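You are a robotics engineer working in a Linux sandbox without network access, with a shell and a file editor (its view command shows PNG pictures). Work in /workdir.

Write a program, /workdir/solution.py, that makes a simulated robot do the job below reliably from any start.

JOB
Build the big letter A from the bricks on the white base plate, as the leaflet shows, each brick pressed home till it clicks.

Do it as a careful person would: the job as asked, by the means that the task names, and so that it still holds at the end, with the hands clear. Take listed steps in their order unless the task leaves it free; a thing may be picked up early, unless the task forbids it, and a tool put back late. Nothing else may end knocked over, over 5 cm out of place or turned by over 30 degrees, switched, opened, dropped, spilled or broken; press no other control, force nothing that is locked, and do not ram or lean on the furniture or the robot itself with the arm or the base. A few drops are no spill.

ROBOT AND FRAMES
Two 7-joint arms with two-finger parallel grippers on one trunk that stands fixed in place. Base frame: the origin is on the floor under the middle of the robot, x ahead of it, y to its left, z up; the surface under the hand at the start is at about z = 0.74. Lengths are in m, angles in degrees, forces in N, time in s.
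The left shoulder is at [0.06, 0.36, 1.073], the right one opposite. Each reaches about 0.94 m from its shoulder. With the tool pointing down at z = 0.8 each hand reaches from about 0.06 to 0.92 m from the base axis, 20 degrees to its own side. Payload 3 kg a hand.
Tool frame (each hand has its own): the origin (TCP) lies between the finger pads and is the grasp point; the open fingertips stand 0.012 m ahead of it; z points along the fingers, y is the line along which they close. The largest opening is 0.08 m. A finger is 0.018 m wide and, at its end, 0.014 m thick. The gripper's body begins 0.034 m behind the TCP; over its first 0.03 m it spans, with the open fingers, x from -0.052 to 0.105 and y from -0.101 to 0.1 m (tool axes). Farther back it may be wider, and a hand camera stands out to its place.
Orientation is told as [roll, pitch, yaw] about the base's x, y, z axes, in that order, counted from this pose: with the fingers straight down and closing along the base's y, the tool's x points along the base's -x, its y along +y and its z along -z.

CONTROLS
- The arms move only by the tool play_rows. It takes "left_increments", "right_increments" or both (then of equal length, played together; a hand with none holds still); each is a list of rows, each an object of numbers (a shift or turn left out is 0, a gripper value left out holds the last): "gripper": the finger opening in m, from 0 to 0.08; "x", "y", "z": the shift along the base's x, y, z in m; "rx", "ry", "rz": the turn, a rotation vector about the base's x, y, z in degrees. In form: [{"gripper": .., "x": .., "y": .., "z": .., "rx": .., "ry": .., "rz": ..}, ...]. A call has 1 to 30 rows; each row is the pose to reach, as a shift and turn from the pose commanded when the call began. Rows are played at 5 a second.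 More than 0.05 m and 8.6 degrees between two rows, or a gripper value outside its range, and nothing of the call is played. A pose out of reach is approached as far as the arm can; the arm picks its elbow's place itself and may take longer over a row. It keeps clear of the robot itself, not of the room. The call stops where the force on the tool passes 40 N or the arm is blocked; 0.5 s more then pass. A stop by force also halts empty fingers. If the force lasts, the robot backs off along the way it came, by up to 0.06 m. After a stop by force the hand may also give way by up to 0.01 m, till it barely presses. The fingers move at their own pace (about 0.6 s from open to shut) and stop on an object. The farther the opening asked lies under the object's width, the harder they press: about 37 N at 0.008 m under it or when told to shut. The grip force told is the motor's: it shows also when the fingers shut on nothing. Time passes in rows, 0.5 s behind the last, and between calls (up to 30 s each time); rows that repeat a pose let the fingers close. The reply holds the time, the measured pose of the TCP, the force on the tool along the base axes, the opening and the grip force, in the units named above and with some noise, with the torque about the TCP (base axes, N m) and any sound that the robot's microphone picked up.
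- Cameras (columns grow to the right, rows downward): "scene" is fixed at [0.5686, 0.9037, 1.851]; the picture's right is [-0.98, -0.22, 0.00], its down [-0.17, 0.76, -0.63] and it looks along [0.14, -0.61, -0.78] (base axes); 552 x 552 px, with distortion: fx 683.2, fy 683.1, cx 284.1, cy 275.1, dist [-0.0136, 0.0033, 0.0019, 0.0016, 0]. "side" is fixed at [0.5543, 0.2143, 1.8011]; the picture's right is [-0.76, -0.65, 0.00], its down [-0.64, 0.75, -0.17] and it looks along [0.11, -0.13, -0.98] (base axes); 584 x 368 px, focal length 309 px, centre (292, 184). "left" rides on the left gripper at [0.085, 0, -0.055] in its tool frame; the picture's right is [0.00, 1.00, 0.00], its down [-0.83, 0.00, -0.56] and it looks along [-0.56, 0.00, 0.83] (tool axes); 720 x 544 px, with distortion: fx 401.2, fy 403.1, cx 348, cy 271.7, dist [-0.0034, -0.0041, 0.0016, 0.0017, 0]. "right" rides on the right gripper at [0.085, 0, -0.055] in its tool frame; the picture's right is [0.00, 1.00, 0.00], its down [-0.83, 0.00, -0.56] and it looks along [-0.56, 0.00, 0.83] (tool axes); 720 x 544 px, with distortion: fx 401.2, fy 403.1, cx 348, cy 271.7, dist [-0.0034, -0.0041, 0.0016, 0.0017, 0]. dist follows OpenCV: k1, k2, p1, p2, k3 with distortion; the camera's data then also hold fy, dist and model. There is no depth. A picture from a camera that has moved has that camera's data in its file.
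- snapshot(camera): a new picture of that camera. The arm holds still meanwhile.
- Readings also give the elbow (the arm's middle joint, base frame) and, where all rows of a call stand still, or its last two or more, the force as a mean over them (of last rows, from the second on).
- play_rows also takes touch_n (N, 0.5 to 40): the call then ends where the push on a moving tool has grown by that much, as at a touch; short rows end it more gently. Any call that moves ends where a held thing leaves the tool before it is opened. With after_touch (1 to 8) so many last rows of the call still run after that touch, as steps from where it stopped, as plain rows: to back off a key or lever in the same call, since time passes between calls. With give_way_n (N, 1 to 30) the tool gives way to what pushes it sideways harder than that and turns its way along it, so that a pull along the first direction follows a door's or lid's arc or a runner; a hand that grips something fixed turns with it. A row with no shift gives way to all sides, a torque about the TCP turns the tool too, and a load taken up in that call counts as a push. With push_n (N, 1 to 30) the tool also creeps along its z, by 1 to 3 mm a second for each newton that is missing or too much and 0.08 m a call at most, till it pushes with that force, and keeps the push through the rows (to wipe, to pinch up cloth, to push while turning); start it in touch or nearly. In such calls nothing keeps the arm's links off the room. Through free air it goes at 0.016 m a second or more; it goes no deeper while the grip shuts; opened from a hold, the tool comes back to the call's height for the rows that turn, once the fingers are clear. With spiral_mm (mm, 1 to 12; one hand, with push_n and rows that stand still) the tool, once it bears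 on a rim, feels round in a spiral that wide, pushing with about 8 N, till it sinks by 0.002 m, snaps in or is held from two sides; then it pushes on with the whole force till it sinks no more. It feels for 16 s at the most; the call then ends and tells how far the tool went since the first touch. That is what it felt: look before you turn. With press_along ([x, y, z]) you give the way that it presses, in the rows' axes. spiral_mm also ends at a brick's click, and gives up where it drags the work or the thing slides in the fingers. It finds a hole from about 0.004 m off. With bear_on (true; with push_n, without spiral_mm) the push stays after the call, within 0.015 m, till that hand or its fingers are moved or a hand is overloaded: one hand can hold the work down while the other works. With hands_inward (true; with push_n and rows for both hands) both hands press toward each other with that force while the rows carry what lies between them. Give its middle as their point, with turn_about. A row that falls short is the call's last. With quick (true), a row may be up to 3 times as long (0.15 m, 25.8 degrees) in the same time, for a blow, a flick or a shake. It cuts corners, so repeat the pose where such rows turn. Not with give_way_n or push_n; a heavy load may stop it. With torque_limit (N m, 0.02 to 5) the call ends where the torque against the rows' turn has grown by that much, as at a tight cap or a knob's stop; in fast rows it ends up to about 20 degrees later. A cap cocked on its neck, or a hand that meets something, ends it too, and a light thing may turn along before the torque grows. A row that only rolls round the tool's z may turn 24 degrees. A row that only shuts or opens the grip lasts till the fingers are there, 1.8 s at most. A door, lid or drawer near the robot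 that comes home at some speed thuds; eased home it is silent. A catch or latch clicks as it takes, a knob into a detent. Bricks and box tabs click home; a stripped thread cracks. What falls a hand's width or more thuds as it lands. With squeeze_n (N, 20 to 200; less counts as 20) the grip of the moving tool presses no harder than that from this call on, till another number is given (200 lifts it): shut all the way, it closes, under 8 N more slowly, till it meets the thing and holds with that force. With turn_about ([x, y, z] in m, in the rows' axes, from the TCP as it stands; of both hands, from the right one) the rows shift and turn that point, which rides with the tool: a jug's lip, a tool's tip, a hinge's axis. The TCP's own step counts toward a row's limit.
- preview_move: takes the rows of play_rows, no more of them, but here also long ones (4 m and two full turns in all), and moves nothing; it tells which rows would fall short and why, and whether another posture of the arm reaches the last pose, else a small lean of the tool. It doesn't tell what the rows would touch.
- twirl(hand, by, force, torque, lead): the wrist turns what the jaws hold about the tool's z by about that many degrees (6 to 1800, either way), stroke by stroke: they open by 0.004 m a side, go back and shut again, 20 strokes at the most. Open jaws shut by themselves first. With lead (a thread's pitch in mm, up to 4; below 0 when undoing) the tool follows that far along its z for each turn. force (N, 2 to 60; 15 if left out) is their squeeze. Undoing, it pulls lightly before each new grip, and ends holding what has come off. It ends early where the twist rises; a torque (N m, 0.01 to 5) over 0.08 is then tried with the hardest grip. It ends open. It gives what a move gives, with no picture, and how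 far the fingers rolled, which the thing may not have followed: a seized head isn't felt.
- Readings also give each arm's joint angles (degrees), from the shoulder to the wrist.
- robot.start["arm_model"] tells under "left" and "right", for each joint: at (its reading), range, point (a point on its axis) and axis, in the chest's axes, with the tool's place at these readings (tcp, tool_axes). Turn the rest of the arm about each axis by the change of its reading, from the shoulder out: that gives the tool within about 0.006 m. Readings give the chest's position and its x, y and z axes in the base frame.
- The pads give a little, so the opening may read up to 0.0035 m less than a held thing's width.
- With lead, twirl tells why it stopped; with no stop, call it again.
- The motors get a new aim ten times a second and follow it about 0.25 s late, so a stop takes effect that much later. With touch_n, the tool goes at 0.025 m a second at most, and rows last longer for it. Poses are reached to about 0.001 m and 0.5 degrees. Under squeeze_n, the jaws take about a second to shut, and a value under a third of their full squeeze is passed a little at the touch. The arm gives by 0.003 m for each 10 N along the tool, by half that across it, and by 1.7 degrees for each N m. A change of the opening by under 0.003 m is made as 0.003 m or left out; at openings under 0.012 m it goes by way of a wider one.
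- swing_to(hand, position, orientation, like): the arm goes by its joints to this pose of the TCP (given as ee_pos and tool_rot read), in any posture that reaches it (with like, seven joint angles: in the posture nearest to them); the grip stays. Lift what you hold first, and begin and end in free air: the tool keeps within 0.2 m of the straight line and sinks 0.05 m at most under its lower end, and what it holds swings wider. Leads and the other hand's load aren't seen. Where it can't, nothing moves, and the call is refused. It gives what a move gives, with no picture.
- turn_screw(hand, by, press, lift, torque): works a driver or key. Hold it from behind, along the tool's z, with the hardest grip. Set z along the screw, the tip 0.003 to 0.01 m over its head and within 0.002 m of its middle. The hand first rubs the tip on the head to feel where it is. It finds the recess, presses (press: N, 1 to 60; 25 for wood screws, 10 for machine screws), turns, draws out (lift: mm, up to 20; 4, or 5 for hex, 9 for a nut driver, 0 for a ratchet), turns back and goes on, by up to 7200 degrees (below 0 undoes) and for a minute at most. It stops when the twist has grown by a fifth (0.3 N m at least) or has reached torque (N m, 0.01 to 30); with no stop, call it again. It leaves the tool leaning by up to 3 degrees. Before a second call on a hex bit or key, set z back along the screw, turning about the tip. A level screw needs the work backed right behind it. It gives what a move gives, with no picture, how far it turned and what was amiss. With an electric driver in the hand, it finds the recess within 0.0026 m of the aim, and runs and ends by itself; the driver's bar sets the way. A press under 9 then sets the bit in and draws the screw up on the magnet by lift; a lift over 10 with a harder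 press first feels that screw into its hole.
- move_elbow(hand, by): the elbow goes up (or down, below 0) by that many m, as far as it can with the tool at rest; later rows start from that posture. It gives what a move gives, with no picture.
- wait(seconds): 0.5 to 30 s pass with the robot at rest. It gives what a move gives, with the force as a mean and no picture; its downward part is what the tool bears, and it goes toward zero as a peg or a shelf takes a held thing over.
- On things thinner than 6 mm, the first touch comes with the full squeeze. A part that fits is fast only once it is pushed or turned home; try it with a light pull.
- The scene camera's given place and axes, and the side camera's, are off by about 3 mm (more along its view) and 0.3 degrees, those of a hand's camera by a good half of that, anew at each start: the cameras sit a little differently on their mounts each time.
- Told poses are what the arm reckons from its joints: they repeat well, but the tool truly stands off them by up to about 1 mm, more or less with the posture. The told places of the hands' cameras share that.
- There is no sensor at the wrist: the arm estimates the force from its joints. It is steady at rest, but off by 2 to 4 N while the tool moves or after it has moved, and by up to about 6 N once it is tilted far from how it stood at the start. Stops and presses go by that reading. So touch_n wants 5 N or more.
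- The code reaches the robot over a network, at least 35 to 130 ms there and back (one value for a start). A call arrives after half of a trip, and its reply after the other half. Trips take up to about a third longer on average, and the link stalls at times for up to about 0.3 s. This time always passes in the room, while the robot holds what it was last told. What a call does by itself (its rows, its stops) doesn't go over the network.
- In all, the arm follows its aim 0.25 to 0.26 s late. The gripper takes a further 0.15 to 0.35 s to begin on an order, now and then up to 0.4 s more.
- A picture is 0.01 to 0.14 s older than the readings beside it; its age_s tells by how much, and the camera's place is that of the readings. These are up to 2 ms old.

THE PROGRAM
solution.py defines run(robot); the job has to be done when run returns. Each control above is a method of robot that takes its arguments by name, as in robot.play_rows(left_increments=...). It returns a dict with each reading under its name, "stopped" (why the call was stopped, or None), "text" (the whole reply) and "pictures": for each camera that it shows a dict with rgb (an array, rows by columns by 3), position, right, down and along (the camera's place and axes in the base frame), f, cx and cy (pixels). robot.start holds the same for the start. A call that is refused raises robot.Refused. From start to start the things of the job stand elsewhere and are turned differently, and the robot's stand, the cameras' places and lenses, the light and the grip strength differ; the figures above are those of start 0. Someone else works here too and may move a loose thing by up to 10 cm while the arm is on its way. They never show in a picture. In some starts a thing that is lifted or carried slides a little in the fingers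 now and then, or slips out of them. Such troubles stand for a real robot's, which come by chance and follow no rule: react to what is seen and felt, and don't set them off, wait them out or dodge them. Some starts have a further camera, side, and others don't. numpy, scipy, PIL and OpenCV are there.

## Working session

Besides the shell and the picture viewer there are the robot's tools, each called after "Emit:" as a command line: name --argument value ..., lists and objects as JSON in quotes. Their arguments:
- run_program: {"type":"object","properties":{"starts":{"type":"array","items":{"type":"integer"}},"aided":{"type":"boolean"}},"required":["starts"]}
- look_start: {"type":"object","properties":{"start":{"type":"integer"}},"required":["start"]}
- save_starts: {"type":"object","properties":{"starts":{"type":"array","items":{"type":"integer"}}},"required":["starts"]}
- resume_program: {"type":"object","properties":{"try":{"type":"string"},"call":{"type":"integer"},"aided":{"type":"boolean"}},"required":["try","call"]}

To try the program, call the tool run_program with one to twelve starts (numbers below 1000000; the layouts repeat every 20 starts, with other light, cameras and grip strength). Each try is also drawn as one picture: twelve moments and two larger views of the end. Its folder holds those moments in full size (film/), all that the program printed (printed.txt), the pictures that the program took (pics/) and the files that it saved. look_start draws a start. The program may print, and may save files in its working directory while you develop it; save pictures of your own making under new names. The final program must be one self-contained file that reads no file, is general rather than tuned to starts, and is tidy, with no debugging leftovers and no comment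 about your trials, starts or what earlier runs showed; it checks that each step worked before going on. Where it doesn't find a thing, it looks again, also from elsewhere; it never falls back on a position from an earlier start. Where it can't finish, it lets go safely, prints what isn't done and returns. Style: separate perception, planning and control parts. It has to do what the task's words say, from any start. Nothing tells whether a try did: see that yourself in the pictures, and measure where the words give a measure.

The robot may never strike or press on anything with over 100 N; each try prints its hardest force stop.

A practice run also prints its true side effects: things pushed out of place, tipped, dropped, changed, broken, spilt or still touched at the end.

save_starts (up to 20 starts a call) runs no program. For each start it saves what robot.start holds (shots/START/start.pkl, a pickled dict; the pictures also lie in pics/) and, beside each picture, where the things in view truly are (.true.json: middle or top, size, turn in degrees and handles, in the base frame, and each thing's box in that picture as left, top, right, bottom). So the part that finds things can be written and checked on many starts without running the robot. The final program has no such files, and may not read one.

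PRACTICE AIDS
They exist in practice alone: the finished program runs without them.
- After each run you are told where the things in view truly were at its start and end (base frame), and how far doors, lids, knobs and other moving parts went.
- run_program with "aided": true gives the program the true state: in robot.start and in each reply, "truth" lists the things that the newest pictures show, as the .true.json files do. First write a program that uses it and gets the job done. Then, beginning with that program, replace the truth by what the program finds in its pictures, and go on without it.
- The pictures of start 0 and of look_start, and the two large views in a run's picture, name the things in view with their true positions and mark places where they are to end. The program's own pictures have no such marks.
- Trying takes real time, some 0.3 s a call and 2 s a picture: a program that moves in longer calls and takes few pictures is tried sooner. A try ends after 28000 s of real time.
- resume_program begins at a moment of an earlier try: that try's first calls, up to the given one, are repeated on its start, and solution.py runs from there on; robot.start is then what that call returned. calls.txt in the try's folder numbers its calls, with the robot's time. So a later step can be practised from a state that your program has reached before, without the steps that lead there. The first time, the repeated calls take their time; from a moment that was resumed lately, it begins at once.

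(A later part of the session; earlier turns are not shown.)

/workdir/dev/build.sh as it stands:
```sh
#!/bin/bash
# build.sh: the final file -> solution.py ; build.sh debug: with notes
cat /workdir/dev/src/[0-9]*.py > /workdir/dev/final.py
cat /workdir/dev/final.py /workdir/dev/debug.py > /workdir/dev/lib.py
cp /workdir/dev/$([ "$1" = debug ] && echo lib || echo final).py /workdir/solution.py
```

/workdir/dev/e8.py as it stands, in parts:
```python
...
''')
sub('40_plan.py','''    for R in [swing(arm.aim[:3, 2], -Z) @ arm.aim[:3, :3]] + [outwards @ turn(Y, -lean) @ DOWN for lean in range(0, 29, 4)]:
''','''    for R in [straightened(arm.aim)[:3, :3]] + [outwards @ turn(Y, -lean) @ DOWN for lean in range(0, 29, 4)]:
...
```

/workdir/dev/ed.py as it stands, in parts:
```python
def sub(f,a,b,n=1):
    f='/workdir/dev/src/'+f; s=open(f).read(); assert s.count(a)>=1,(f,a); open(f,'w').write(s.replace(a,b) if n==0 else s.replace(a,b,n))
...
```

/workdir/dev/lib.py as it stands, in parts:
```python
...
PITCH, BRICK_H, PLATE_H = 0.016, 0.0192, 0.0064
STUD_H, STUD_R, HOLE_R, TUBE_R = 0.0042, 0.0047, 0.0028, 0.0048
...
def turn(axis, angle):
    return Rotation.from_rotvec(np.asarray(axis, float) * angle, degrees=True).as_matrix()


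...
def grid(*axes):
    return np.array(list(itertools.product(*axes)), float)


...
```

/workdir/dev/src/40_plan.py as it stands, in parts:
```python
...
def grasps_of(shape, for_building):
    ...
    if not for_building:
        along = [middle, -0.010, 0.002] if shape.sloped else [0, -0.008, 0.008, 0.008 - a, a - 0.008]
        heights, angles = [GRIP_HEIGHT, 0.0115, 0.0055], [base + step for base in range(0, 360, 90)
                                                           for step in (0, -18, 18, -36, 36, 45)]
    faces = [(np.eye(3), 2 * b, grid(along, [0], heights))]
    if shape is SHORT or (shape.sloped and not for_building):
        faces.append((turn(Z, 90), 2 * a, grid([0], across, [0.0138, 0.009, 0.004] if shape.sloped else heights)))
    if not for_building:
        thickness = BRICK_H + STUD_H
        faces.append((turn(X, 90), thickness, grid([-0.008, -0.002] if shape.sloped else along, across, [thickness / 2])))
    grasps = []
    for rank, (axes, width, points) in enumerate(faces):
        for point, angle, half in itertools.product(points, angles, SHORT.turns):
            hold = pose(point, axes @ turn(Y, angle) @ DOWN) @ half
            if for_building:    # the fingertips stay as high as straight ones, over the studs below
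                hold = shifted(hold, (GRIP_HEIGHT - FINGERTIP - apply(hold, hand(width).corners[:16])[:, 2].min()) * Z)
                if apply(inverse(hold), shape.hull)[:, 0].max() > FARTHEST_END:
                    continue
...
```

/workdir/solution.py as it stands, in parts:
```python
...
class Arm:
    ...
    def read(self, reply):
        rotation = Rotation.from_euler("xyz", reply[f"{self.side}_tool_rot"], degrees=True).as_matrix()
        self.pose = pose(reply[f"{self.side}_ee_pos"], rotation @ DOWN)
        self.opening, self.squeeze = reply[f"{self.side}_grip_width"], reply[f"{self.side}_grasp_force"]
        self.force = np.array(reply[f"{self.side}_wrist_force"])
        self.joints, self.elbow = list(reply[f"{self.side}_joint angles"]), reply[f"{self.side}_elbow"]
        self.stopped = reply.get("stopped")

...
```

```bash
cd /workdir/dev; cat > /tmp/e.py <<'E'
import sys; sys.path.insert(0,'/workdir/dev')
from ed import *
sub('40_plan.py','''        thickness = BRICK_H + STUD_H
        faces.append((turn(X, 90), thickness, grid([-0.008, -0.002] if shape.sloped else along, across, [thickness / 2])))''','''        thickness, along = BRICK_H + STUD_H, [-0.008, -0.002] if shape.sloped else along
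        faces.append((turn(X, 90), thickness, grid(along, across, [thickness / 2])))''')
E
python /tmp/e.py; bash build.sh debug; cat mkresume.py
```

```text
"""mkresume.py RUN CALL [script]: solution.py = lib + the program's state at the picture of that call + script (default: carry on)."""
from util import *
import base64
run,call=sys.argv[1],int(sys.argv[2])
L=looks(run); e=[x for x in L if x['call']<=call][-1]
cal={s:next(((x['mount'],x['white']) for x in L[::-1] if x['side']==s),(None,None)) for s in('left','right')}
blob=base64.b64encode(pickle.dumps((e,cal))).decode()
script=open(sys.argv[3]).read() if len(sys.argv)>3 else "def carry_on(robot, b, arm, slot):\n    b.build()\n"
open('/workdir/solution.py','w').write(open('/workdir/dev/lib.py').read()+f'''

def run(robot):
    global BUILDER
    import pickle, base64
    e, cal = pickle.loads(base64.b64decode("{blob}"))
    CALLS[0] = {call}
    if "arm_model" not in robot.start:
        robot.start["arm_model"] = {pickle.load(open('/workdir/shots/0/start.pkl','rb'))['arm_model']!r}
    BUILDER = b = Builder(Counted(robot))
    sc = b.scene
    sc.plate, sc.built, sc.trays, sc.leaflet = e["plate"], LETTER[:e["built"]], e["trays"], e.get("leaflet")
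    sc.loose, sc.tumbled = [Brick(KINDS[k], T) for k, T in e["loose"]], {{KINDS[k] for k in e["tumbled"]}}
    for arm in b.arms:
        arm.mount, arm.white = cal[arm.side]
    arm = b.arms[e["side"] == "right"]
    arm.held = e["held"] and Brick(KINDS[e["held"][0]], e["held"][1])
    carry_on(b.arms[0].robot, b, arm, LETTER[min(e["built"], 15)])

'''+script)
print(e['call'],e['by'],e['built'])
```

```bash
cd /workdir/dev; export OMP_NUM_THREADS=1 OPENBLAS_NUM_THREADS=1; python mkresume.py 042_start115 655
```

```text
655 confirm 15
```

Emit:
resume_program --try "042_start115" --call 655

```text
start 115: the program ran to its end; ended at 1081 s after 134 calls; force stops 0; side effects: none; picture: runs/043_start115/film.png
truly, at the start (base frame, m): white base plate middle [0.569, -0.073, 0.745], turned 177.0 degrees; blue two-by-three brick middle [0.58, -0.332, 0.757], turned -70.0 degrees; blue two-by-three brick middle [0.485, -0.23, 0.757], turned -91.0 degrees; orange two-by-three brick middle [0.524, -0.407, 0.757], turned -175.0 degrees; orange two-by-three brick middle [0.44, 0.369, 0.757], turned -96.0 degrees; red two-by-three brick middle [0.474, -0.312, 0.757], turned -99.0 degrees; red two-by-three brick middle [0.568, -0.242, 0.757], turned -91.0 degrees; green two-by-three brick middle [0.518, 0.202, 0.757], turned -87.0 degrees; green two-by-three brick middle [0.437, 0.287, 0.757], turned -87.0 degrees; yellow two-by-ten brick middle [0.606, 0.312, 0.757], turned -93.0 degrees; blue two-by-three brick middle [0.521, 0.283, 0.757], turned -92.0 degrees; blue two-by-three brick middle [0.524, 0.365, 0.757], turned -90.0 degrees; orange two-by-three brick middle [0.63, -0.415, 0.757], turned -104.0 degrees; orange two-by-three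 brick middle [0.463, -0.393, 0.757], turned -97.0 degrees; pink two-by-six brick middle [0.647, -0.286, 0.757], turned -101.0 degrees; pink two-by-two sloped brick middle [0.434, 0.205, 0.757], turned -87.0 degrees
truly, at the end (base frame, m): white base plate middle [0.568, -0.072, 0.745], turned 177.0 degrees; blue two-by-three brick middle [0.496, -0.069, 0.758], turned -3.0 degrees; blue two-by-three brick middle [0.64, -0.076, 0.758], turned 177.0 degrees; orange two-by-three brick middle [0.64, -0.076, 0.777], turned 177.0 degrees; orange two-by-three brick middle [0.528, -0.07, 0.873], turned 177.0 degrees; red two-by-three brick middle [0.512, -0.07, 0.796], turned 177.0 degrees; red two-by-three brick middle [0.624, -0.075, 0.796], turned 177.0 degrees; green two-by-three brick middle [0.512, -0.07, 0.816], turned -3.0 degrees; green two-by-three brick middle [0.624, -0.075, 0.816], turned -3.0 degrees; yellow two-by-ten brick middle [0.568, -0.072, 0.835], turned 177.0 degrees; blue two-by-three brick middle [0.608, -0.074, 0.854], turned -3.0 degrees; blue two-by-three brick middle [0.528, -0.07, 0.854], turned -3.0 degrees; orange two-by-three brick middle [0.496, -0.069, 0.777], turned 177.0 degrees; orange two-by-three brick middle [0.608, -0.074, 0.873], turned 177.0 degrees; pink two-by-six brick middle [0.568, -0.072, 0.893], turned 177.0 degrees; pink two-by-two sloped brick middle [0.584, -0.073, 0.912], turned -3.0 degrees
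Setback: the pink sloped 2x2 brick slipped out of the fingers.
The letter A is built.
```

```bash
cd /workdir; grep -v "^    set_on\|^    press_on\|find_build\|follow" runs/043_start115/notes.txt | cut -c1-200 | head -50
```

```text
[678] pink sloped 2x2 brick: left LAY cost 2.3 open 0.056 hold [0. 0. 4.] from [0.57  0.071 0.756] tilt 0 to [0.429 0.064 0.756] tilt 0 up [0. 1. 0.]
[692]     search pink sloped 2x2 ['close_in', 'approach']
[695]     view left [0.37 0.06 1.04] for ['survey', 'search', 'close_in'] missing ['pinksloped 2x2']
[695]     found [(array([0.433, 0.064, 0.758]), array([-0.01,  1.  ,  0.03]))]
[695]     NOT THERE True pink sloped 2x2 brick: left LAY cost 10.8 open 0.056 hold [ 0.  5. 14.] from [0.439 0.066 0.761] tilt 36 to [0.43  0.063 0.754] tilt 54 up [0. 0. 1.]
[701]     search pink sloped 2x2 ['close_in', 'approach']
[706]     view left [0.37 0.06 1.04] for ['survey', 'search', 'close_in'] missing ['pinksloped 2x2']
[709]     view left [0.45 0.15 1.04] for ['survey', 'search', 'close_in'] missing ['pinksloped 2x2']
[709]     found [(array([0.439, 0.061, 0.766]), array([-0.45,  0.81,  0.37]))]
[709]     NOT THERE True pink sloped 2x2 brick: right LAY cost 13.7 open 0.056 hold [ 0.  5. 14.] from [0.437 0.065 0.763] tilt 34 to [0.431 0.063 0.754] tilt 54 up [0. 0. 1.]
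[721] pink sloped 2x2 brick: left LAY cost 2.3 open 0.056 hold [0. 0. 4.] from [0.43  0.064 0.755] tilt 1 to [0.43  0.064 0.756] tilt 0 up [0. 1. 0.]
[725]     STOP ['play', 'move', 'travel'] stopped in row 6 (left hand): the held thing left the tool; the commanded pose is now the measured o
[725] SETBACK the pink sloped 2x2 brick slipped out of the fingers
[725]     search pink sloped 2x2 ['recover', 'persist']
[728]     view left [0.37 0.06 1.04] for ['survey', 'search', 'recover'] missing ['pinksloped 2x2']
[728]     found [(array([0.375, 0.122, 0.759]), array([ 1.  , -0.02, -0.  ]))]
[736] pink sloped 2x2 brick: left LAY cost 4.5 open 0.038 hold [2. 0. 6.] from [0.38  0.12  0.757] tilt 1 to [0.416 0.065 0.758] tilt 0 up [1. 0. 0.]
[753] pink sloped 2x2 brick: left LAY cost 8.5 open 0.056 hold [ 2.  0. 18.] from [0.428 0.065 0.758] tilt 34 to [0.418 0.065 0.758] tilt 54 up [0. 0. 1.]
[770] pink sloped 2x2 brick: left BUILD cost 0.5 open 0.056 hold [-2.  0. 18.] from [0.422 0.067 0.758] tilt 0 to [ 0.581 -0.074  0.918] tilt 0
[781]     heard click in ['play', 'press', 'set_on']
[782]     set_on (0, 0) height 0.3 squeeze 32.0
```

View /workdir/runs/043_start115/film.png

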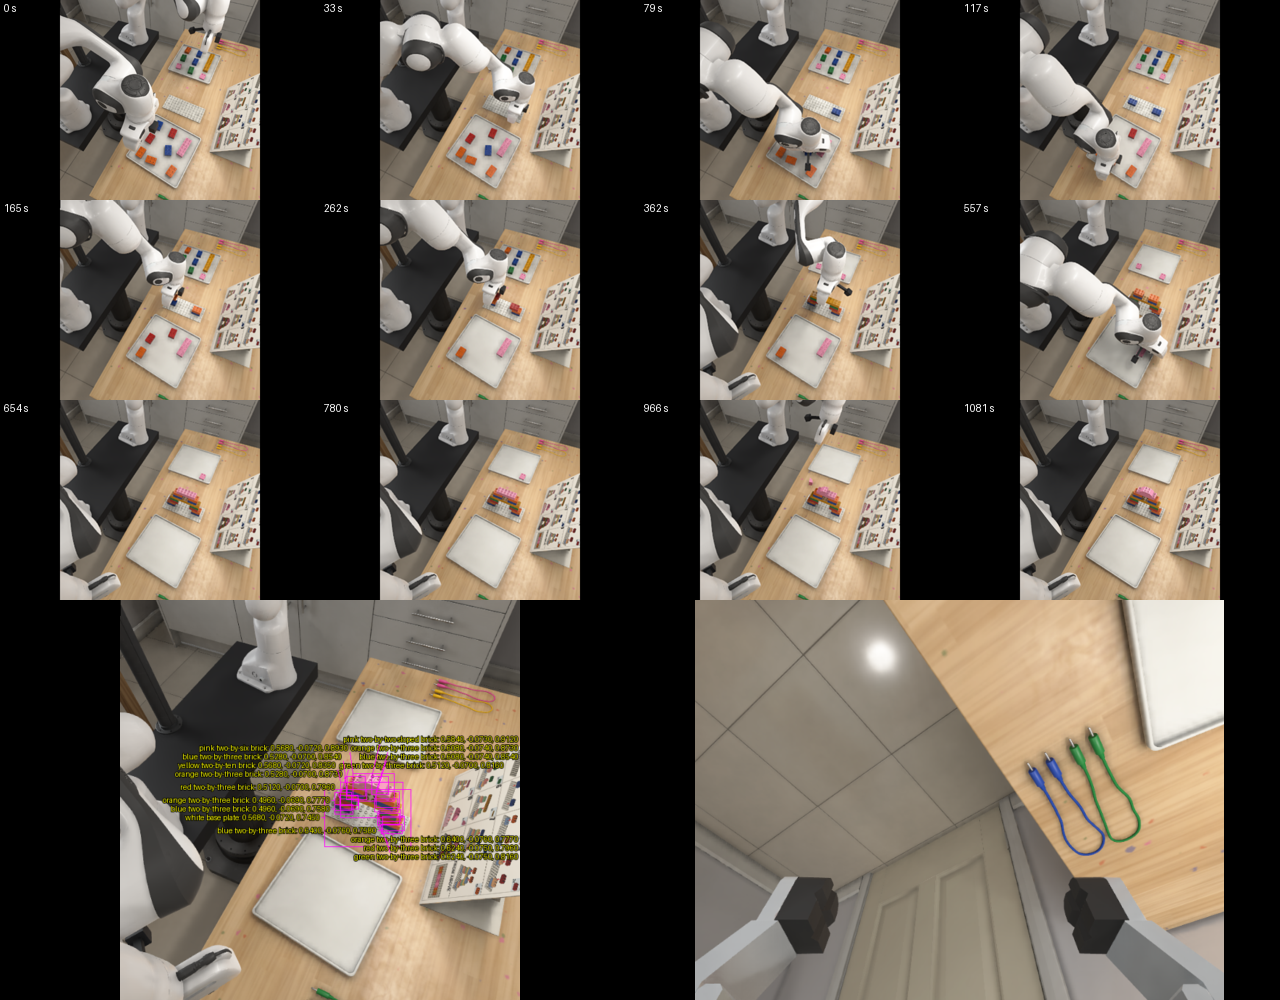

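```bash
cd /workdir; bash dev/build.sh debug; cp -r dev/src dev/src_044; python -c "import ast;ast.parse(open('solution.py').read())"; awk 'length>120' dev/src/*.py
```

```text
(no output)
```

Emit:
run_program --starts '[127,128,129,130,131,132,133,134,137,138]'

```text
start 127: the program ran to its end; ended at 537 s after 467 calls; force stops 0; side effects: none; picture: runs/044_start127/film.png
truly, at the start (base frame, m): white base plate middle [0.576, -0.041, 0.745], turned -14.0 degrees; blue two-by-three brick middle [0.581, -0.36, 0.757], turned -106.0 degrees; blue two-by-three brick middle [0.513, -0.265, 0.757], turned -93.0 degrees; orange two-by-three brick middle [0.567, -0.441, 0.757], turned -98.0 degrees; orange two-by-three brick middle [0.499, 0.296, 0.757], turned -82.0 degrees; red two-by-three brick middle [0.499, -0.345, 0.757], turned -101.0 degrees; red two-by-three brick middle [0.596, -0.279, 0.757], turned -93.0 degrees; green two-by-three brick middle [0.614, 0.153, 0.757], turned -73.0 degrees; green two-by-three brick middle [0.515, 0.216, 0.757], turned -74.0 degrees; yellow two-by-ten brick middle [0.673, 0.281, 0.757], turned -79.0 degrees; blue two-by-three brick middle [0.587, 0.228, 0.757], turned 40.0 degrees; blue two-by-three brick middle [0.581, 0.313, 0.757], turned -76.0 degrees; orange two-by-three brick middle [0.65, -0.455, 0.757], turned -106.0 degrees; orange two-by-three brick middle [0.484, -0.426, 0.757], turned -99.0 degrees; pink two-by-six brick middle [0.672, -0.327, 0.757], turned -103.0 degrees; pink two-by-two sloped brick middle [0.532, 0.136, 0.757], turned -73.0 degrees
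truly, at the end (base frame, m): white base plate middle [0.579, -0.044, 0.745], turned -15.0 degrees; blue two-by-three brick middle [0.648, -0.062, 0.758], turned 165.0 degrees; blue two-by-three brick middle [0.509, -0.025, 0.758], turned -15.0 degrees; orange two-by-three brick middle [0.509, -0.025, 0.777], turned 165.0 degrees; orange two-by-three brick middle [0.617, -0.054, 0.873], turned -15.0 degrees; red two-by-three brick middle [0.525, -0.029, 0.796], turned -15.0 degrees; red two-by-three brick middle [0.633, -0.058, 0.796], turned -15.0 degrees; green two-by-three brick middle [0.525, -0.029, 0.816], turned -15.0 degrees; green two-by-three brick middle [0.633, -0.058, 0.816], turned -15.0 degrees; yellow two-by-ten brick middle [0.579, -0.044, 0.835], turned -15.0 degrees; blue two-by-three brick middle [0.617, -0.054, 0.854], turned -15.0 degrees; blue two-by-three brick middle [0.54, -0.034, 0.854], turned -15.0 degrees; orange two-by-three brick middle [0.54, -0.034, 0.873], turned 166.0 degrees; orange two-by-three brick middle [0.648, -0.062, 0.777], turned -15.0 degrees; pink two-by-six brick middle [0.579, -0.044, 0.893], turned -15.0 degrees; pink two-by-two sloped brick middle [0.594, -0.048, 0.912], turned -14.0 degrees
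The letter A is built.

start 128: the program ran to its end; ended at 498 s after 426 calls; force stops 0; side effects: none; picture: runs/044_start128/film.png
truly, at the start (base frame, m): white base plate middle [0.626, 0.004, 0.745], turned -95.0 degrees; blue two-by-three brick middle [0.581, -0.28, 0.757], turned -90.0 degrees; blue two-by-three brick middle [0.489, -0.207, 0.757], turned -77.0 degrees; orange two-by-three brick middle [0.59, -0.361, 0.757], turned -82.0 degrees; orange two-by-three brick middle [0.483, 0.403, 0.757], turned -99.0 degrees; red two-by-three brick middle [0.498, -0.288, 0.757], turned -85.0 degrees; red two-by-three brick middle [0.573, -0.198, 0.757], turned -77.0 degrees; green two-by-three brick middle [0.553, 0.232, 0.757], turned -89.0 degrees; green two-by-three brick middle [0.476, 0.321, 0.757], turned -90.0 degrees; yellow two-by-ten brick middle [0.647, 0.339, 0.757], turned -95.0 degrees; blue two-by-three brick middle [0.565, 0.323, 0.757], turned -89.0 degrees; blue two-by-three brick middle [0.567, 0.396, 0.757], turned -92.0 degrees; orange two-by-three brick middle [0.673, -0.352, 0.757], turned -90.0 degrees; orange two-by-three brick middle [0.506, -0.37, 0.757], turned -83.0 degrees; pink two-by-six brick middle [0.66, -0.223, 0.757], turned -87.0 degrees; pink two-by-two sloped brick middle [0.47, 0.239, 0.757], turned -90.0 degrees
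truly, at the end (base frame, m): white base plate middle [0.628, 0.005, 0.745], turned -96.0 degrees; blue two-by-three brick middle [0.624, -0.035, 0.854], turned -96.0 degrees; blue two-by-three brick middle [0.633, 0.044, 0.854], turned -96.0 degrees; orange two-by-three brick middle [0.624, -0.035, 0.873], turned -96.0 degrees; orange two-by-three brick middle [0.621, -0.067, 0.777], turned -96.0 degrees; red two-by-three brick middle [0.634, 0.06, 0.796], turned -96.0 degrees; red two-by-three brick middle [0.623, -0.051, 0.796], turned -96.0 degrees; green two-by-three brick middle [0.634, 0.06, 0.816], turned -96.0 degrees; green two-by-three brick middle [0.623, -0.051, 0.816], turned -96.0 degrees; yellow two-by-ten brick middle [0.628, 0.005, 0.835], turned -96.0 degrees; blue two-by-three brick middle [0.621, -0.067, 0.758], turned -96.0 degrees; blue two-by-three brick middle [0.636, 0.076, 0.758], turned -96.0 degrees; orange two-by-three brick middle [0.633, 0.044, 0.873], turned -96.0 degrees; orange two-by-three brick middle [0.636, 0.076, 0.777], turned -96.0 degrees; pink two-by-six brick middle [0.628, 0.005, 0.893], turned -96.0 degrees; pink two-by-two sloped brick middle [0.627, -0.011, 0.912], turned -96.0 degrees
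The letter A is built.

start 129: the program ran to its end; ended at 517 s after 453 calls; force stops 0; side effects: none; picture: runs/044_start129/film.png
truly, at the start (base frame, m): white base plate middle [0.67, 0.035, 0.745], turned -145.0 degrees; blue two-by-three brick middle [0.566, -0.274, 0.757], turned 84.0 degrees; blue two-by-three brick middle [0.488, -0.201, 0.757], turned -81.0 degrees; orange two-by-three brick middle [0.577, -0.363, 0.757], turned -86.0 degrees; orange two-by-three brick middle [0.531, 0.436, 0.757], turned -104.0 degrees; red two-by-three brick middle [0.49, -0.283, 0.757], turned -89.0 degrees; red two-by-three brick middle [0.572, -0.199, 0.757], turned -82.0 degrees; green two-by-three brick middle [0.586, 0.26, 0.757], turned -94.0 degrees; green two-by-three brick middle [0.517, 0.355, 0.757], turned -95.0 degrees; yellow two-by-ten brick middle [0.688, 0.358, 0.757], turned -100.0 degrees; blue two-by-three brick middle [0.6, 0.341, 0.757], turned -100.0 degrees; blue two-by-three brick middle [0.614, 0.421, 0.757], turned -97.0 degrees; orange two-by-three brick middle [0.661, -0.36, 0.757], turned -94.0 degrees; orange two-by-three brick middle [0.493, -0.365, 0.757], turned -87.0 degrees; pink two-by-six brick middle [0.657, -0.23, 0.757], turned -91.0 degrees; pink two-by-two sloped brick middle [0.503, 0.274, 0.757], turned -95.0 degrees
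truly, at the end (base frame, m): white base plate middle [0.671, 0.04, 0.745], turned -146.0 degrees; blue two-by-three brick middle [0.612, -0.001, 0.758], turned 34.0 degrees; blue two-by-three brick middle [0.704, 0.062, 0.854], turned -146.0 degrees; orange two-by-three brick middle [0.704, 0.062, 0.873], turned -146.0 degrees; orange two-by-three brick middle [0.612, -0.001, 0.777], turned -146.0 degrees; red two-by-three brick middle [0.718, 0.071, 0.796], turned -146.0 degrees; red two-by-three brick middle [0.625, 0.008, 0.797], turned -146.0 degrees; green two-by-three brick middle [0.718, 0.071, 0.816], turned -146.0 degrees; green two-by-three brick middle [0.625, 0.008, 0.816], turned -146.0 degrees; yellow two-by-ten brick middle [0.671, 0.04, 0.835], turned -146.0 degrees; blue two-by-three brick middle [0.638, 0.017, 0.854], turned -146.0 degrees; blue two-by-three brick middle [0.731, 0.08, 0.758], turned -146.0 degrees; orange two-by-three brick middle [0.638, 0.017, 0.873], turned -146.0 degrees; orange two-by-three brick middle [0.731, 0.08, 0.777], turned -146.0 degrees; pink two-by-six brick middle [0.671, 0.039, 0.893], turned -146.0 degrees; pink two-by-two sloped brick middle [0.658, 0.03, 0.912], turned -146.0 degrees
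The letter A is built.

start 130: the program ran to its end; ended at 577 s after 496 calls; force stops 0; side effects: none; picture: runs/044_start130/film.png
truly, at the start (base frame, m): white base plate middle [0.536, 0.05, 0.745], turned 156.0 degrees; blue two-by-three brick middle [0.553, -0.242, 0.757], turned 1.0 degrees; blue two-by-three brick middle [0.46, -0.179, 0.757], turned -86.0 degrees; orange two-by-three brick middle [0.524, -0.357, 0.757], turned -23.0 degrees; orange two-by-three brick middle [0.461, 0.429, 0.757], turned -98.0 degrees; red two-by-three brick middle [0.455, -0.261, 0.757], turned -94.0 degrees; red two-by-three brick middle [0.544, -0.184, 0.757], turned -87.0 degrees; green two-by-three brick middle [0.532, 0.259, 0.757], turned -89.0 degrees; green two-by-three brick middle [0.454, 0.348, 0.757], turned -90.0 degrees; yellow two-by-ten brick middle [0.625, 0.366, 0.757], turned -95.0 degrees; blue two-by-three brick middle [0.565, 0.338, 0.757], turned -136.0 degrees; blue two-by-three brick middle [0.545, 0.422, 0.757], turned -92.0 degrees; orange two-by-three brick middle [0.618, -0.352, 0.757], turned -99.0 degrees; orange two-by-three brick middle [0.45, -0.343, 0.757], turned -92.0 degrees; pink two-by-six brick middle [0.626, -0.222, 0.757], turned -96.0 degrees; pink two-by-two sloped brick middle [0.448, 0.266, 0.757], turned -89.0 degrees
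truly, at the end (base frame, m): white base plate middle [0.537, 0.046, 0.745], turned 155.0 degrees; blue two-by-three brick middle [0.573, 0.029, 0.854], turned 155.0 degrees; blue two-by-three brick middle [0.5, 0.062, 0.854], turned -25.0 degrees; orange two-by-three brick middle [0.5, 0.062, 0.873], turned -25.0 degrees; orange two-by-three brick middle [0.602, 0.016, 0.777], turned -25.0 degrees; red two-by-three brick middle [0.486, 0.069, 0.796], turned -25.0 degrees; red two-by-three brick middle [0.587, 0.022, 0.796], turned -25.0 degrees; green two-by-three brick middle [0.486, 0.069, 0.816], turned -25.0 degrees; green two-by-three brick middle [0.587, 0.022, 0.816], turned -25.0 degrees; yellow two-by-ten brick middle [0.536, 0.046, 0.835], turned -25.0 degrees; blue two-by-three brick middle [0.602, 0.016, 0.758], turned 155.0 degrees; blue two-by-three brick middle [0.471, 0.076, 0.758], turned -25.0 degrees; orange two-by-three brick middle [0.573, 0.029, 0.873], turned -25.0 degrees; orange two-by-three brick middle [0.471, 0.076, 0.777], turned -25.0 degrees; pink two-by-six brick middle [0.536, 0.045, 0.892], turned -25.0 degrees; pink two-by-two sloped brick middle [0.551, 0.039, 0.912], turned -24.0 degrees
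The letter A is built.

start 131: the program ran to its end; ended at 598 s after 518 calls; force stops 0; side effects: none; picture: runs/044_start131/film.png
truly, at the start (base frame, m): white base plate middle [0.661, 0.012, 0.745], turned -17.0 degrees; blue two-by-three brick middle [0.615, -0.33, 0.757], turned -93.0 degrees; blue two-by-three brick middle [0.527, -0.252, 0.757], turned -80.0 degrees; orange two-by-three brick middle [0.619, -0.411, 0.757], turned -85.0 degrees; orange two-by-three brick middle [0.527, 0.333, 0.757], turned -81.0 degrees; red two-by-three brick middle [0.531, -0.334, 0.757], turned -88.0 degrees; red two-by-three brick middle [0.611, -0.248, 0.757], turned -81.0 degrees; green two-by-three brick middle [0.646, 0.192, 0.757], turned -72.0 degrees; green two-by-three brick middle [0.545, 0.253, 0.757], turned -72.0 degrees; yellow two-by-ten brick middle [0.702, 0.322, 0.757], turned -78.0 degrees; blue two-by-three brick middle [0.627, 0.272, 0.757], turned -77.0 degrees; blue two-by-three brick middle [0.609, 0.352, 0.757], turned -75.0 degrees; orange two-by-three brick middle [0.703, -0.407, 0.757], turned -93.0 degrees; orange two-by-three brick middle [0.535, -0.416, 0.757], turned -86.0 degrees; pink two-by-six brick middle [0.696, -0.277, 0.757], turned -90.0 degrees; pink two-by-two sloped brick middle [0.564, 0.173, 0.757], turned -72.0 degrees
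truly, at the end (base frame, m): white base plate middle [0.667, 0.008, 0.745], turned -17.0 degrees; blue two-by-three brick middle [0.599, 0.03, 0.758], turned -17.0 degrees; blue two-by-three brick middle [0.736, -0.013, 0.758], turned -17.0 degrees; orange two-by-three brick middle [0.629, 0.02, 0.873], turned -17.0 degrees; orange two-by-three brick middle [0.705, -0.004, 0.873], turned -17.0 degrees; red two-by-three brick middle [0.614, 0.025, 0.796], turned -17.0 degrees; red two-by-three brick middle [0.721, -0.008, 0.796], turned -17.0 degrees; green two-by-three brick middle [0.614, 0.025, 0.816], turned -17.0 degrees; green two-by-three brick middle [0.721, -0.008, 0.816], turned -17.0 degrees; yellow two-by-ten brick middle [0.667, 0.008, 0.835], turned -17.0 degrees; blue two-by-three brick middle [0.705, -0.004, 0.854], turned -17.0 degrees; blue two-by-three brick middle [0.629, 0.02, 0.854], turned -17.0 degrees; orange two-by-three brick middle [0.599, 0.03, 0.777], turned -17.0 degrees; orange two-by-three brick middle [0.736, -0.013, 0.777], turned -17.0 degrees; pink two-by-six brick middle [0.667, 0.008, 0.893], turned -17.0 degrees; pink two-by-two sloped brick middle [0.683, 0.003, 0.912], turned -17.0 degrees
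The letter A is built.

start 132: the program ran to its end; ended at 567 s after 497 calls; force stops 0; side effects: none; picture: runs/044_start132/film.png
truly, at the start (base frame, m): white base plate middle [0.57, 0.054, 0.745], turned -83.0 degrees; blue two-by-three brick middle [0.504, -0.268, 0.757], turned -28.0 degrees; blue two-by-three brick middle [0.434, -0.189, 0.757], turned -77.0 degrees; orange two-by-three brick middle [0.549, -0.359, 0.757], turned -45.0 degrees; orange two-by-three brick middle [0.465, 0.429, 0.757], turned -101.0 degrees; red two-by-three brick middle [0.443, -0.27, 0.757], turned -85.0 degrees; red two-by-three brick middle [0.517, -0.179, 0.757], turned -77.0 degrees; green two-by-three brick middle [0.528, 0.256, 0.757], turned -91.0 degrees; green two-by-three brick middle [0.455, 0.348, 0.757], turned -92.0 degrees; yellow two-by-ten brick middle [0.625, 0.359, 0.757], turned -97.0 degrees; blue two-by-three brick middle [0.511, 0.345, 0.757], turned -179.0 degrees; blue two-by-three brick middle [0.548, 0.419, 0.757], turned -95.0 degrees; orange two-by-three brick middle [0.618, -0.333, 0.757], turned -90.0 degrees; orange two-by-three brick middle [0.451, -0.352, 0.757], turned -83.0 degrees; pink two-by-six brick middle [0.604, -0.204, 0.757], turned -87.0 degrees; pink two-by-two sloped brick middle [0.445, 0.266, 0.757], turned -92.0 degrees
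truly, at the end (base frame, m): white base plate middle [0.571, 0.048, 0.745], turned -83.0 degrees; blue two-by-three brick middle [0.576, 0.008, 0.854], turned 97.0 degrees; blue two-by-three brick middle [0.567, 0.088, 0.854], turned -83.0 degrees; orange two-by-three brick middle [0.567, 0.088, 0.873], turned 97.0 degrees; orange two-by-three brick middle [0.58, -0.024, 0.777], turned -83.0 degrees; red two-by-three brick middle [0.564, 0.104, 0.796], turned -83.0 degrees; red two-by-three brick middle [0.578, -0.008, 0.796], turned -83.0 degrees; green two-by-three brick middle [0.564, 0.103, 0.816], turned -83.0 degrees; green two-by-three brick middle [0.578, -0.008, 0.816], turned -83.0 degrees; yellow two-by-ten brick middle [0.571, 0.048, 0.835], turned -83.0 degrees; blue two-by-three brick middle [0.58, -0.024, 0.758], turned 97.0 degrees; blue two-by-three brick middle [0.562, 0.119, 0.758], turned -83.0 degrees; orange two-by-three brick middle [0.576, 0.008, 0.873], turned -83.0 degrees; orange two-by-three brick middle [0.562, 0.119, 0.777], turned -83.0 degrees; pink two-by-six brick middle [0.571, 0.048, 0.893], turned -83.0 degrees; pink two-by-two sloped brick middle [0.573, 0.032, 0.912], turned -83.0 degrees
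The letter A is built.

start 133: the program ran to its end; ended at 547 s after 448 calls; force stops 0; side effects: none; picture: runs/044_start133/film.png
truly, at the start (base frame, m): white base plate middle [0.495, -0.062, 0.745], turned 153.0 degrees; blue two-by-three brick middle [0.501, -0.39, 0.757], turned -146.0 degrees; blue two-by-three brick middle [0.391, -0.296, 0.757], turned -76.0 degrees; orange two-by-three brick middle [0.527, -0.457, 0.757], turned 111.0 degrees; orange two-by-three brick middle [0.407, 0.314, 0.757], turned -103.0 degrees; red two-by-three brick middle [0.402, -0.377, 0.757], turned -84.0 degrees; red two-by-three brick middle [0.475, -0.285, 0.757], turned -76.0 degrees; green two-by-three brick middle [0.464, 0.139, 0.757], turned -93.0 degrees; green two-by-three brick middle [0.394, 0.233, 0.757], turned -94.0 degrees; yellow two-by-ten brick middle [0.565, 0.239, 0.757], turned -99.0 degrees; blue two-by-three brick middle [0.455, 0.223, 0.757], turned 36.0 degrees; blue two-by-three brick middle [0.49, 0.301, 0.757], turned -96.0 degrees; orange two-by-three brick middle [0.579, -0.437, 0.757], turned -89.0 degrees; orange two-by-three brick middle [0.412, -0.459, 0.757], turned -82.0 degrees; pink two-by-six brick middle [0.562, -0.308, 0.757], turned -86.0 degrees; pink two-by-two sloped brick middle [0.381, 0.152, 0.757], turned -94.0 degrees
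truly, at the end (base frame, m): white base plate middle [0.495, -0.065, 0.745], turned 152.0 degrees; blue two-by-three brick middle [0.559, -0.098, 0.758], turned 152.0 degrees; blue two-by-three brick middle [0.431, -0.031, 0.758], turned -28.0 degrees; orange two-by-three brick middle [0.46, -0.046, 0.873], turned 152.0 degrees; orange two-by-three brick middle [0.431, -0.031, 0.777], turned -28.0 degrees; red two-by-three brick middle [0.545, -0.091, 0.797], turned -28.0 degrees; red two-by-three brick middle [0.446, -0.039, 0.796], turned -28.0 degrees; green two-by-three brick middle [0.545, -0.091, 0.816], turned -28.0 degrees; green two-by-three brick middle [0.446, -0.039, 0.816], turned -28.0 degrees; yellow two-by-ten brick middle [0.495, -0.065, 0.835], turned -28.0 degrees; blue two-by-three brick middle [0.531, -0.083, 0.854], turned -28.0 degrees; blue two-by-three brick middle [0.46, -0.046, 0.854], turned -28.0 degrees; orange two-by-three brick middle [0.531, -0.083, 0.873], turned -28.0 degrees; orange two-by-three brick middle [0.559, -0.098, 0.777], turned -28.0 degrees; pink two-by-six brick middle [0.495, -0.065, 0.893], turned -28.0 degrees; pink two-by-two sloped brick middle [0.481, -0.057, 0.912], turned 152.0 degrees
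The letter A is built.

start 134: the program ran to its end; ended at 553 s after 412 calls; force stops 0; side effects: big a is still touched; picture: runs/044_start134/film.png
truly, at the start (base frame, m): white base plate middle [0.768, 0.067, 0.745], turned 142.0 degrees; blue two-by-three brick middle [0.723, -0.284, 0.757], turned -33.0 degrees; blue two-by-three brick middle [0.596, -0.227, 0.757], turned -65.0 degrees; orange two-by-three brick middle [0.727, -0.357, 0.757], turned -70.0 degrees; orange two-by-three brick middle [0.591, 0.416, 0.757], turned -87.0 degrees; red two-by-three brick middle [0.622, -0.305, 0.757], turned -73.0 degrees; red two-by-three brick middle [0.676, -0.201, 0.757], turned -65.0 degrees; green two-by-three brick middle [0.693, 0.262, 0.757], turned -78.0 degrees; green two-by-three brick middle [0.6, 0.334, 0.757], turned -79.0 degrees; yellow two-by-ten brick middle [0.763, 0.385, 0.757], turned -84.0 degrees; blue two-by-three brick middle [0.665, 0.348, 0.757], turned 53.0 degrees; blue two-by-three brick middle [0.674, 0.425, 0.757], turned -81.0 degrees; orange two-by-three brick middle [0.807, -0.331, 0.757], turned -78.0 degrees; orange two-by-three brick middle [0.647, -0.383, 0.757], turned -71.0 degrees; pink two-by-six brick middle [0.767, -0.208, 0.757], turned -75.0 degrees; pink two-by-two sloped brick middle [0.609, 0.253, 0.757], turned -78.0 degrees
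truly, at the end (base frame, m): white base plate middle [0.435, -0.583, 0.925], turned 77.0 degrees; blue two-by-three brick middle [0.451, -0.634, 1.028], turned -103.0 degrees; blue two-by-three brick middle [0.691, -0.217, 0.757], turned -63.0 degrees; orange two-by-three brick middle [0.458, -0.516, 0.961], turned -103.0 degrees; orange two-by-three brick middle [0.427, -0.656, 0.951], turned -103.0 degrees; red two-by-three brick middle [0.435, -0.643, 0.971], turned -103.0 degrees; red two-by-three brick middle [0.459, -0.534, 0.978], turned -103.0 degrees; green two-by-three brick middle [0.463, -0.536, 0.997], turned -103.0 degrees; green two-by-three brick middle [0.439, -0.645, 0.989], turned -103.0 degrees; yellow two-by-ten brick middle [0.456, -0.593, 1.012], turned -103.0 degrees; blue two-by-three brick middle [0.454, -0.514, 0.942], turned 77.0 degrees; blue two-by-three brick middle [0.422, -0.654, 0.933], turned -103.0 degrees; orange two-by-three brick middle [0.807, -0.331, 0.757], turned -78.0 degrees; orange two-by-three brick middle [0.647, -0.383, 0.757], turned -71.0 degrees; pink two-by-six brick middle [0.767, -0.208, 0.757], turned -75.0 degrees; pink two-by-two sloped brick middle [0.609, 0.253, 0.757], turned -78.0 degrees
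Giving up: a blue 2x3 brick was pressed home, but isn't seen in its place.
Not built in: blue 2x3 brick, blue 2x3 brick, orange 2x3 brick, orange 2x3 brick, pink 2x6 brick, pink sloped 2x2 brick, pink sloped 2x2 brick.

start 137: the program ran to its end; ended at 628 s after 540 calls; force stops 0; side effects: none; picture: runs/044_start137/film.png
truly, at the start (base frame, m): white base plate middle [0.591, -0.166, 0.745], turned -157.0 degrees; blue two-by-three brick middle [0.558, -0.427, 0.757], turned -103.0 degrees; blue two-by-three brick middle [0.483, -0.337, 0.757], turned -89.0 degrees; orange two-by-three brick middle [0.549, -0.509, 0.757], turned -94.0 degrees; orange two-by-three brick middle [0.503, 0.244, 0.757], turned -100.0 degrees; red two-by-three brick middle [0.474, -0.418, 0.757], turned -97.0 degrees; red two-by-three brick middle [0.567, -0.346, 0.757], turned -90.0 degrees; green two-by-three brick middle [0.57, 0.072, 0.757], turned -90.0 degrees; green two-by-three brick middle [0.495, 0.163, 0.757], turned -91.0 degrees; yellow two-by-ten brick middle [0.665, 0.177, 0.757], turned -96.0 degrees; blue two-by-three brick middle [0.554, 0.164, 0.757], turned 92.0 degrees; blue two-by-three brick middle [0.586, 0.236, 0.757], turned -93.0 degrees; orange two-by-three brick middle [0.632, -0.518, 0.757], turned -102.0 degrees; orange two-by-three brick middle [0.465, -0.5, 0.757], turned -96.0 degrees; pink two-by-six brick middle [0.647, -0.389, 0.757], turned -99.0 degrees; pink two-by-two sloped brick middle [0.486, 0.081, 0.757], turned -91.0 degrees
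truly, at the end (base frame, m): white base plate middle [0.597, -0.163, 0.745], turned -158.0 degrees; blue two-by-three brick middle [0.664, -0.135, 0.758], turned -157.0 degrees; blue two-by-three brick middle [0.53, -0.19, 0.758], turned -158.0 degrees; orange two-by-three brick middle [0.664, -0.135, 0.777], turned -158.0 degrees; orange two-by-three brick middle [0.634, -0.148, 0.873], turned -157.0 degrees; red two-by-three brick middle [0.649, -0.141, 0.796], turned -157.0 degrees; red two-by-three brick middle [0.545, -0.184, 0.796], turned -158.0 degrees; green two-by-three brick middle [0.545, -0.184, 0.816], turned -158.0 degrees; green two-by-three brick middle [0.649, -0.141, 0.816], turned -157.0 degrees; yellow two-by-ten brick middle [0.597, -0.163, 0.835], turned -158.0 degrees; blue two-by-three brick middle [0.56, -0.178, 0.854], turned 22.0 degrees; blue two-by-three brick middle [0.634, -0.148, 0.854], turned -157.0 degrees; orange two-by-three brick middle [0.53, -0.19, 0.777], turned -158.0 degrees; orange two-by-three brick middle [0.56, -0.178, 0.873], turned -157.0 degrees; pink two-by-six brick middle [0.597, -0.163, 0.893], turned -158.0 degrees; pink two-by-two sloped brick middle [0.612, -0.157, 0.912], turned 22.0 degrees
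Setback: the right arm was held up: stopped in row 5 (right hand): the held thing left the tool; the commanded pose is now the measured one.
Setback: the pink 2x6 brick slipped out of the fingers.
The letter A is built.

start 138: the program ran to its end; ended at 690 s after 545 calls; force stops 0; side effects: none; picture: runs/044_start138/film.png
truly, at the start (base frame, m): white base plate middle [0.695, 0.031, 0.745], turned 21.0 degrees; blue two-by-three brick middle [0.611, -0.282, 0.757], turned -98.0 degrees; blue two-by-three brick middle [0.53, -0.197, 0.757], turned -85.0 degrees; orange two-by-three brick middle [0.637, -0.352, 0.757], turned 70.0 degrees; orange two-by-three brick middle [0.561, 0.385, 0.757], turned -86.0 degrees; red two-by-three brick middle [0.527, -0.279, 0.757], turned -93.0 degrees; red two-by-three brick middle [0.614, -0.2, 0.757], turned -85.0 degrees; green two-by-three brick middle [0.666, 0.234, 0.757], turned -77.0 degrees; green two-by-three brick middle [0.572, 0.304, 0.757], turned -78.0 degrees; yellow two-by-ten brick middle [0.734, 0.358, 0.757], turned -83.0 degrees; blue two-by-three brick middle [0.66, 0.297, 0.757], turned 95.0 degrees; blue two-by-three brick middle [0.644, 0.396, 0.757], turned -80.0 degrees; orange two-by-three brick middle [0.692, -0.367, 0.757], turned -98.0 degrees; orange two-by-three brick middle [0.524, -0.361, 0.757], turned -91.0 degrees; pink two-by-six brick middle [0.696, -0.237, 0.757], turned -95.0 degrees; pink two-by-two sloped brick middle [0.583, 0.223, 0.757], turned -77.0 degrees
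truly, at the end (base frame, m): white base plate middle [0.703, 0.029, 0.745], turned 20.0 degrees; blue two-by-three brick middle [0.665, 0.015, 0.854], turned -159.0 degrees; blue two-by-three brick middle [0.74, 0.043, 0.854], turned -159.0 degrees; orange two-by-three brick middle [0.665, 0.015, 0.873], turned 21.0 degrees; orange two-by-three brick middle [0.635, 0.003, 0.777], turned -160.0 degrees; red two-by-three brick middle [0.755, 0.048, 0.796], turned -159.0 degrees; red two-by-three brick middle [0.65, 0.009, 0.796], turned -159.0 degrees; green two-by-three brick middle [0.755, 0.048, 0.816], turned -159.0 degrees; green two-by-three brick middle [0.65, 0.009, 0.816], turned 20.0 degrees; yellow two-by-ten brick middle [0.703, 0.029, 0.835], turned 21.0 degrees; blue two-by-three brick middle [0.635, 0.003, 0.758], turned 20.0 degrees; blue two-by-three brick middle [0.77, 0.054, 0.758], turned -159.0 degrees; orange two-by-three brick middle [0.74, 0.043, 0.873], turned -159.0 degrees; orange two-by-three brick middle [0.77, 0.054, 0.777], turned -159.0 degrees; pink two-by-six brick middle [0.703, 0.029, 0.893], turned -159.0 degrees; pink two-by-two sloped brick middle [0.688, 0.023, 0.912], turned -160.0 degrees
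Setback: the yellow 2x10 brick didn't go down its studs.
The letter A is built.
```

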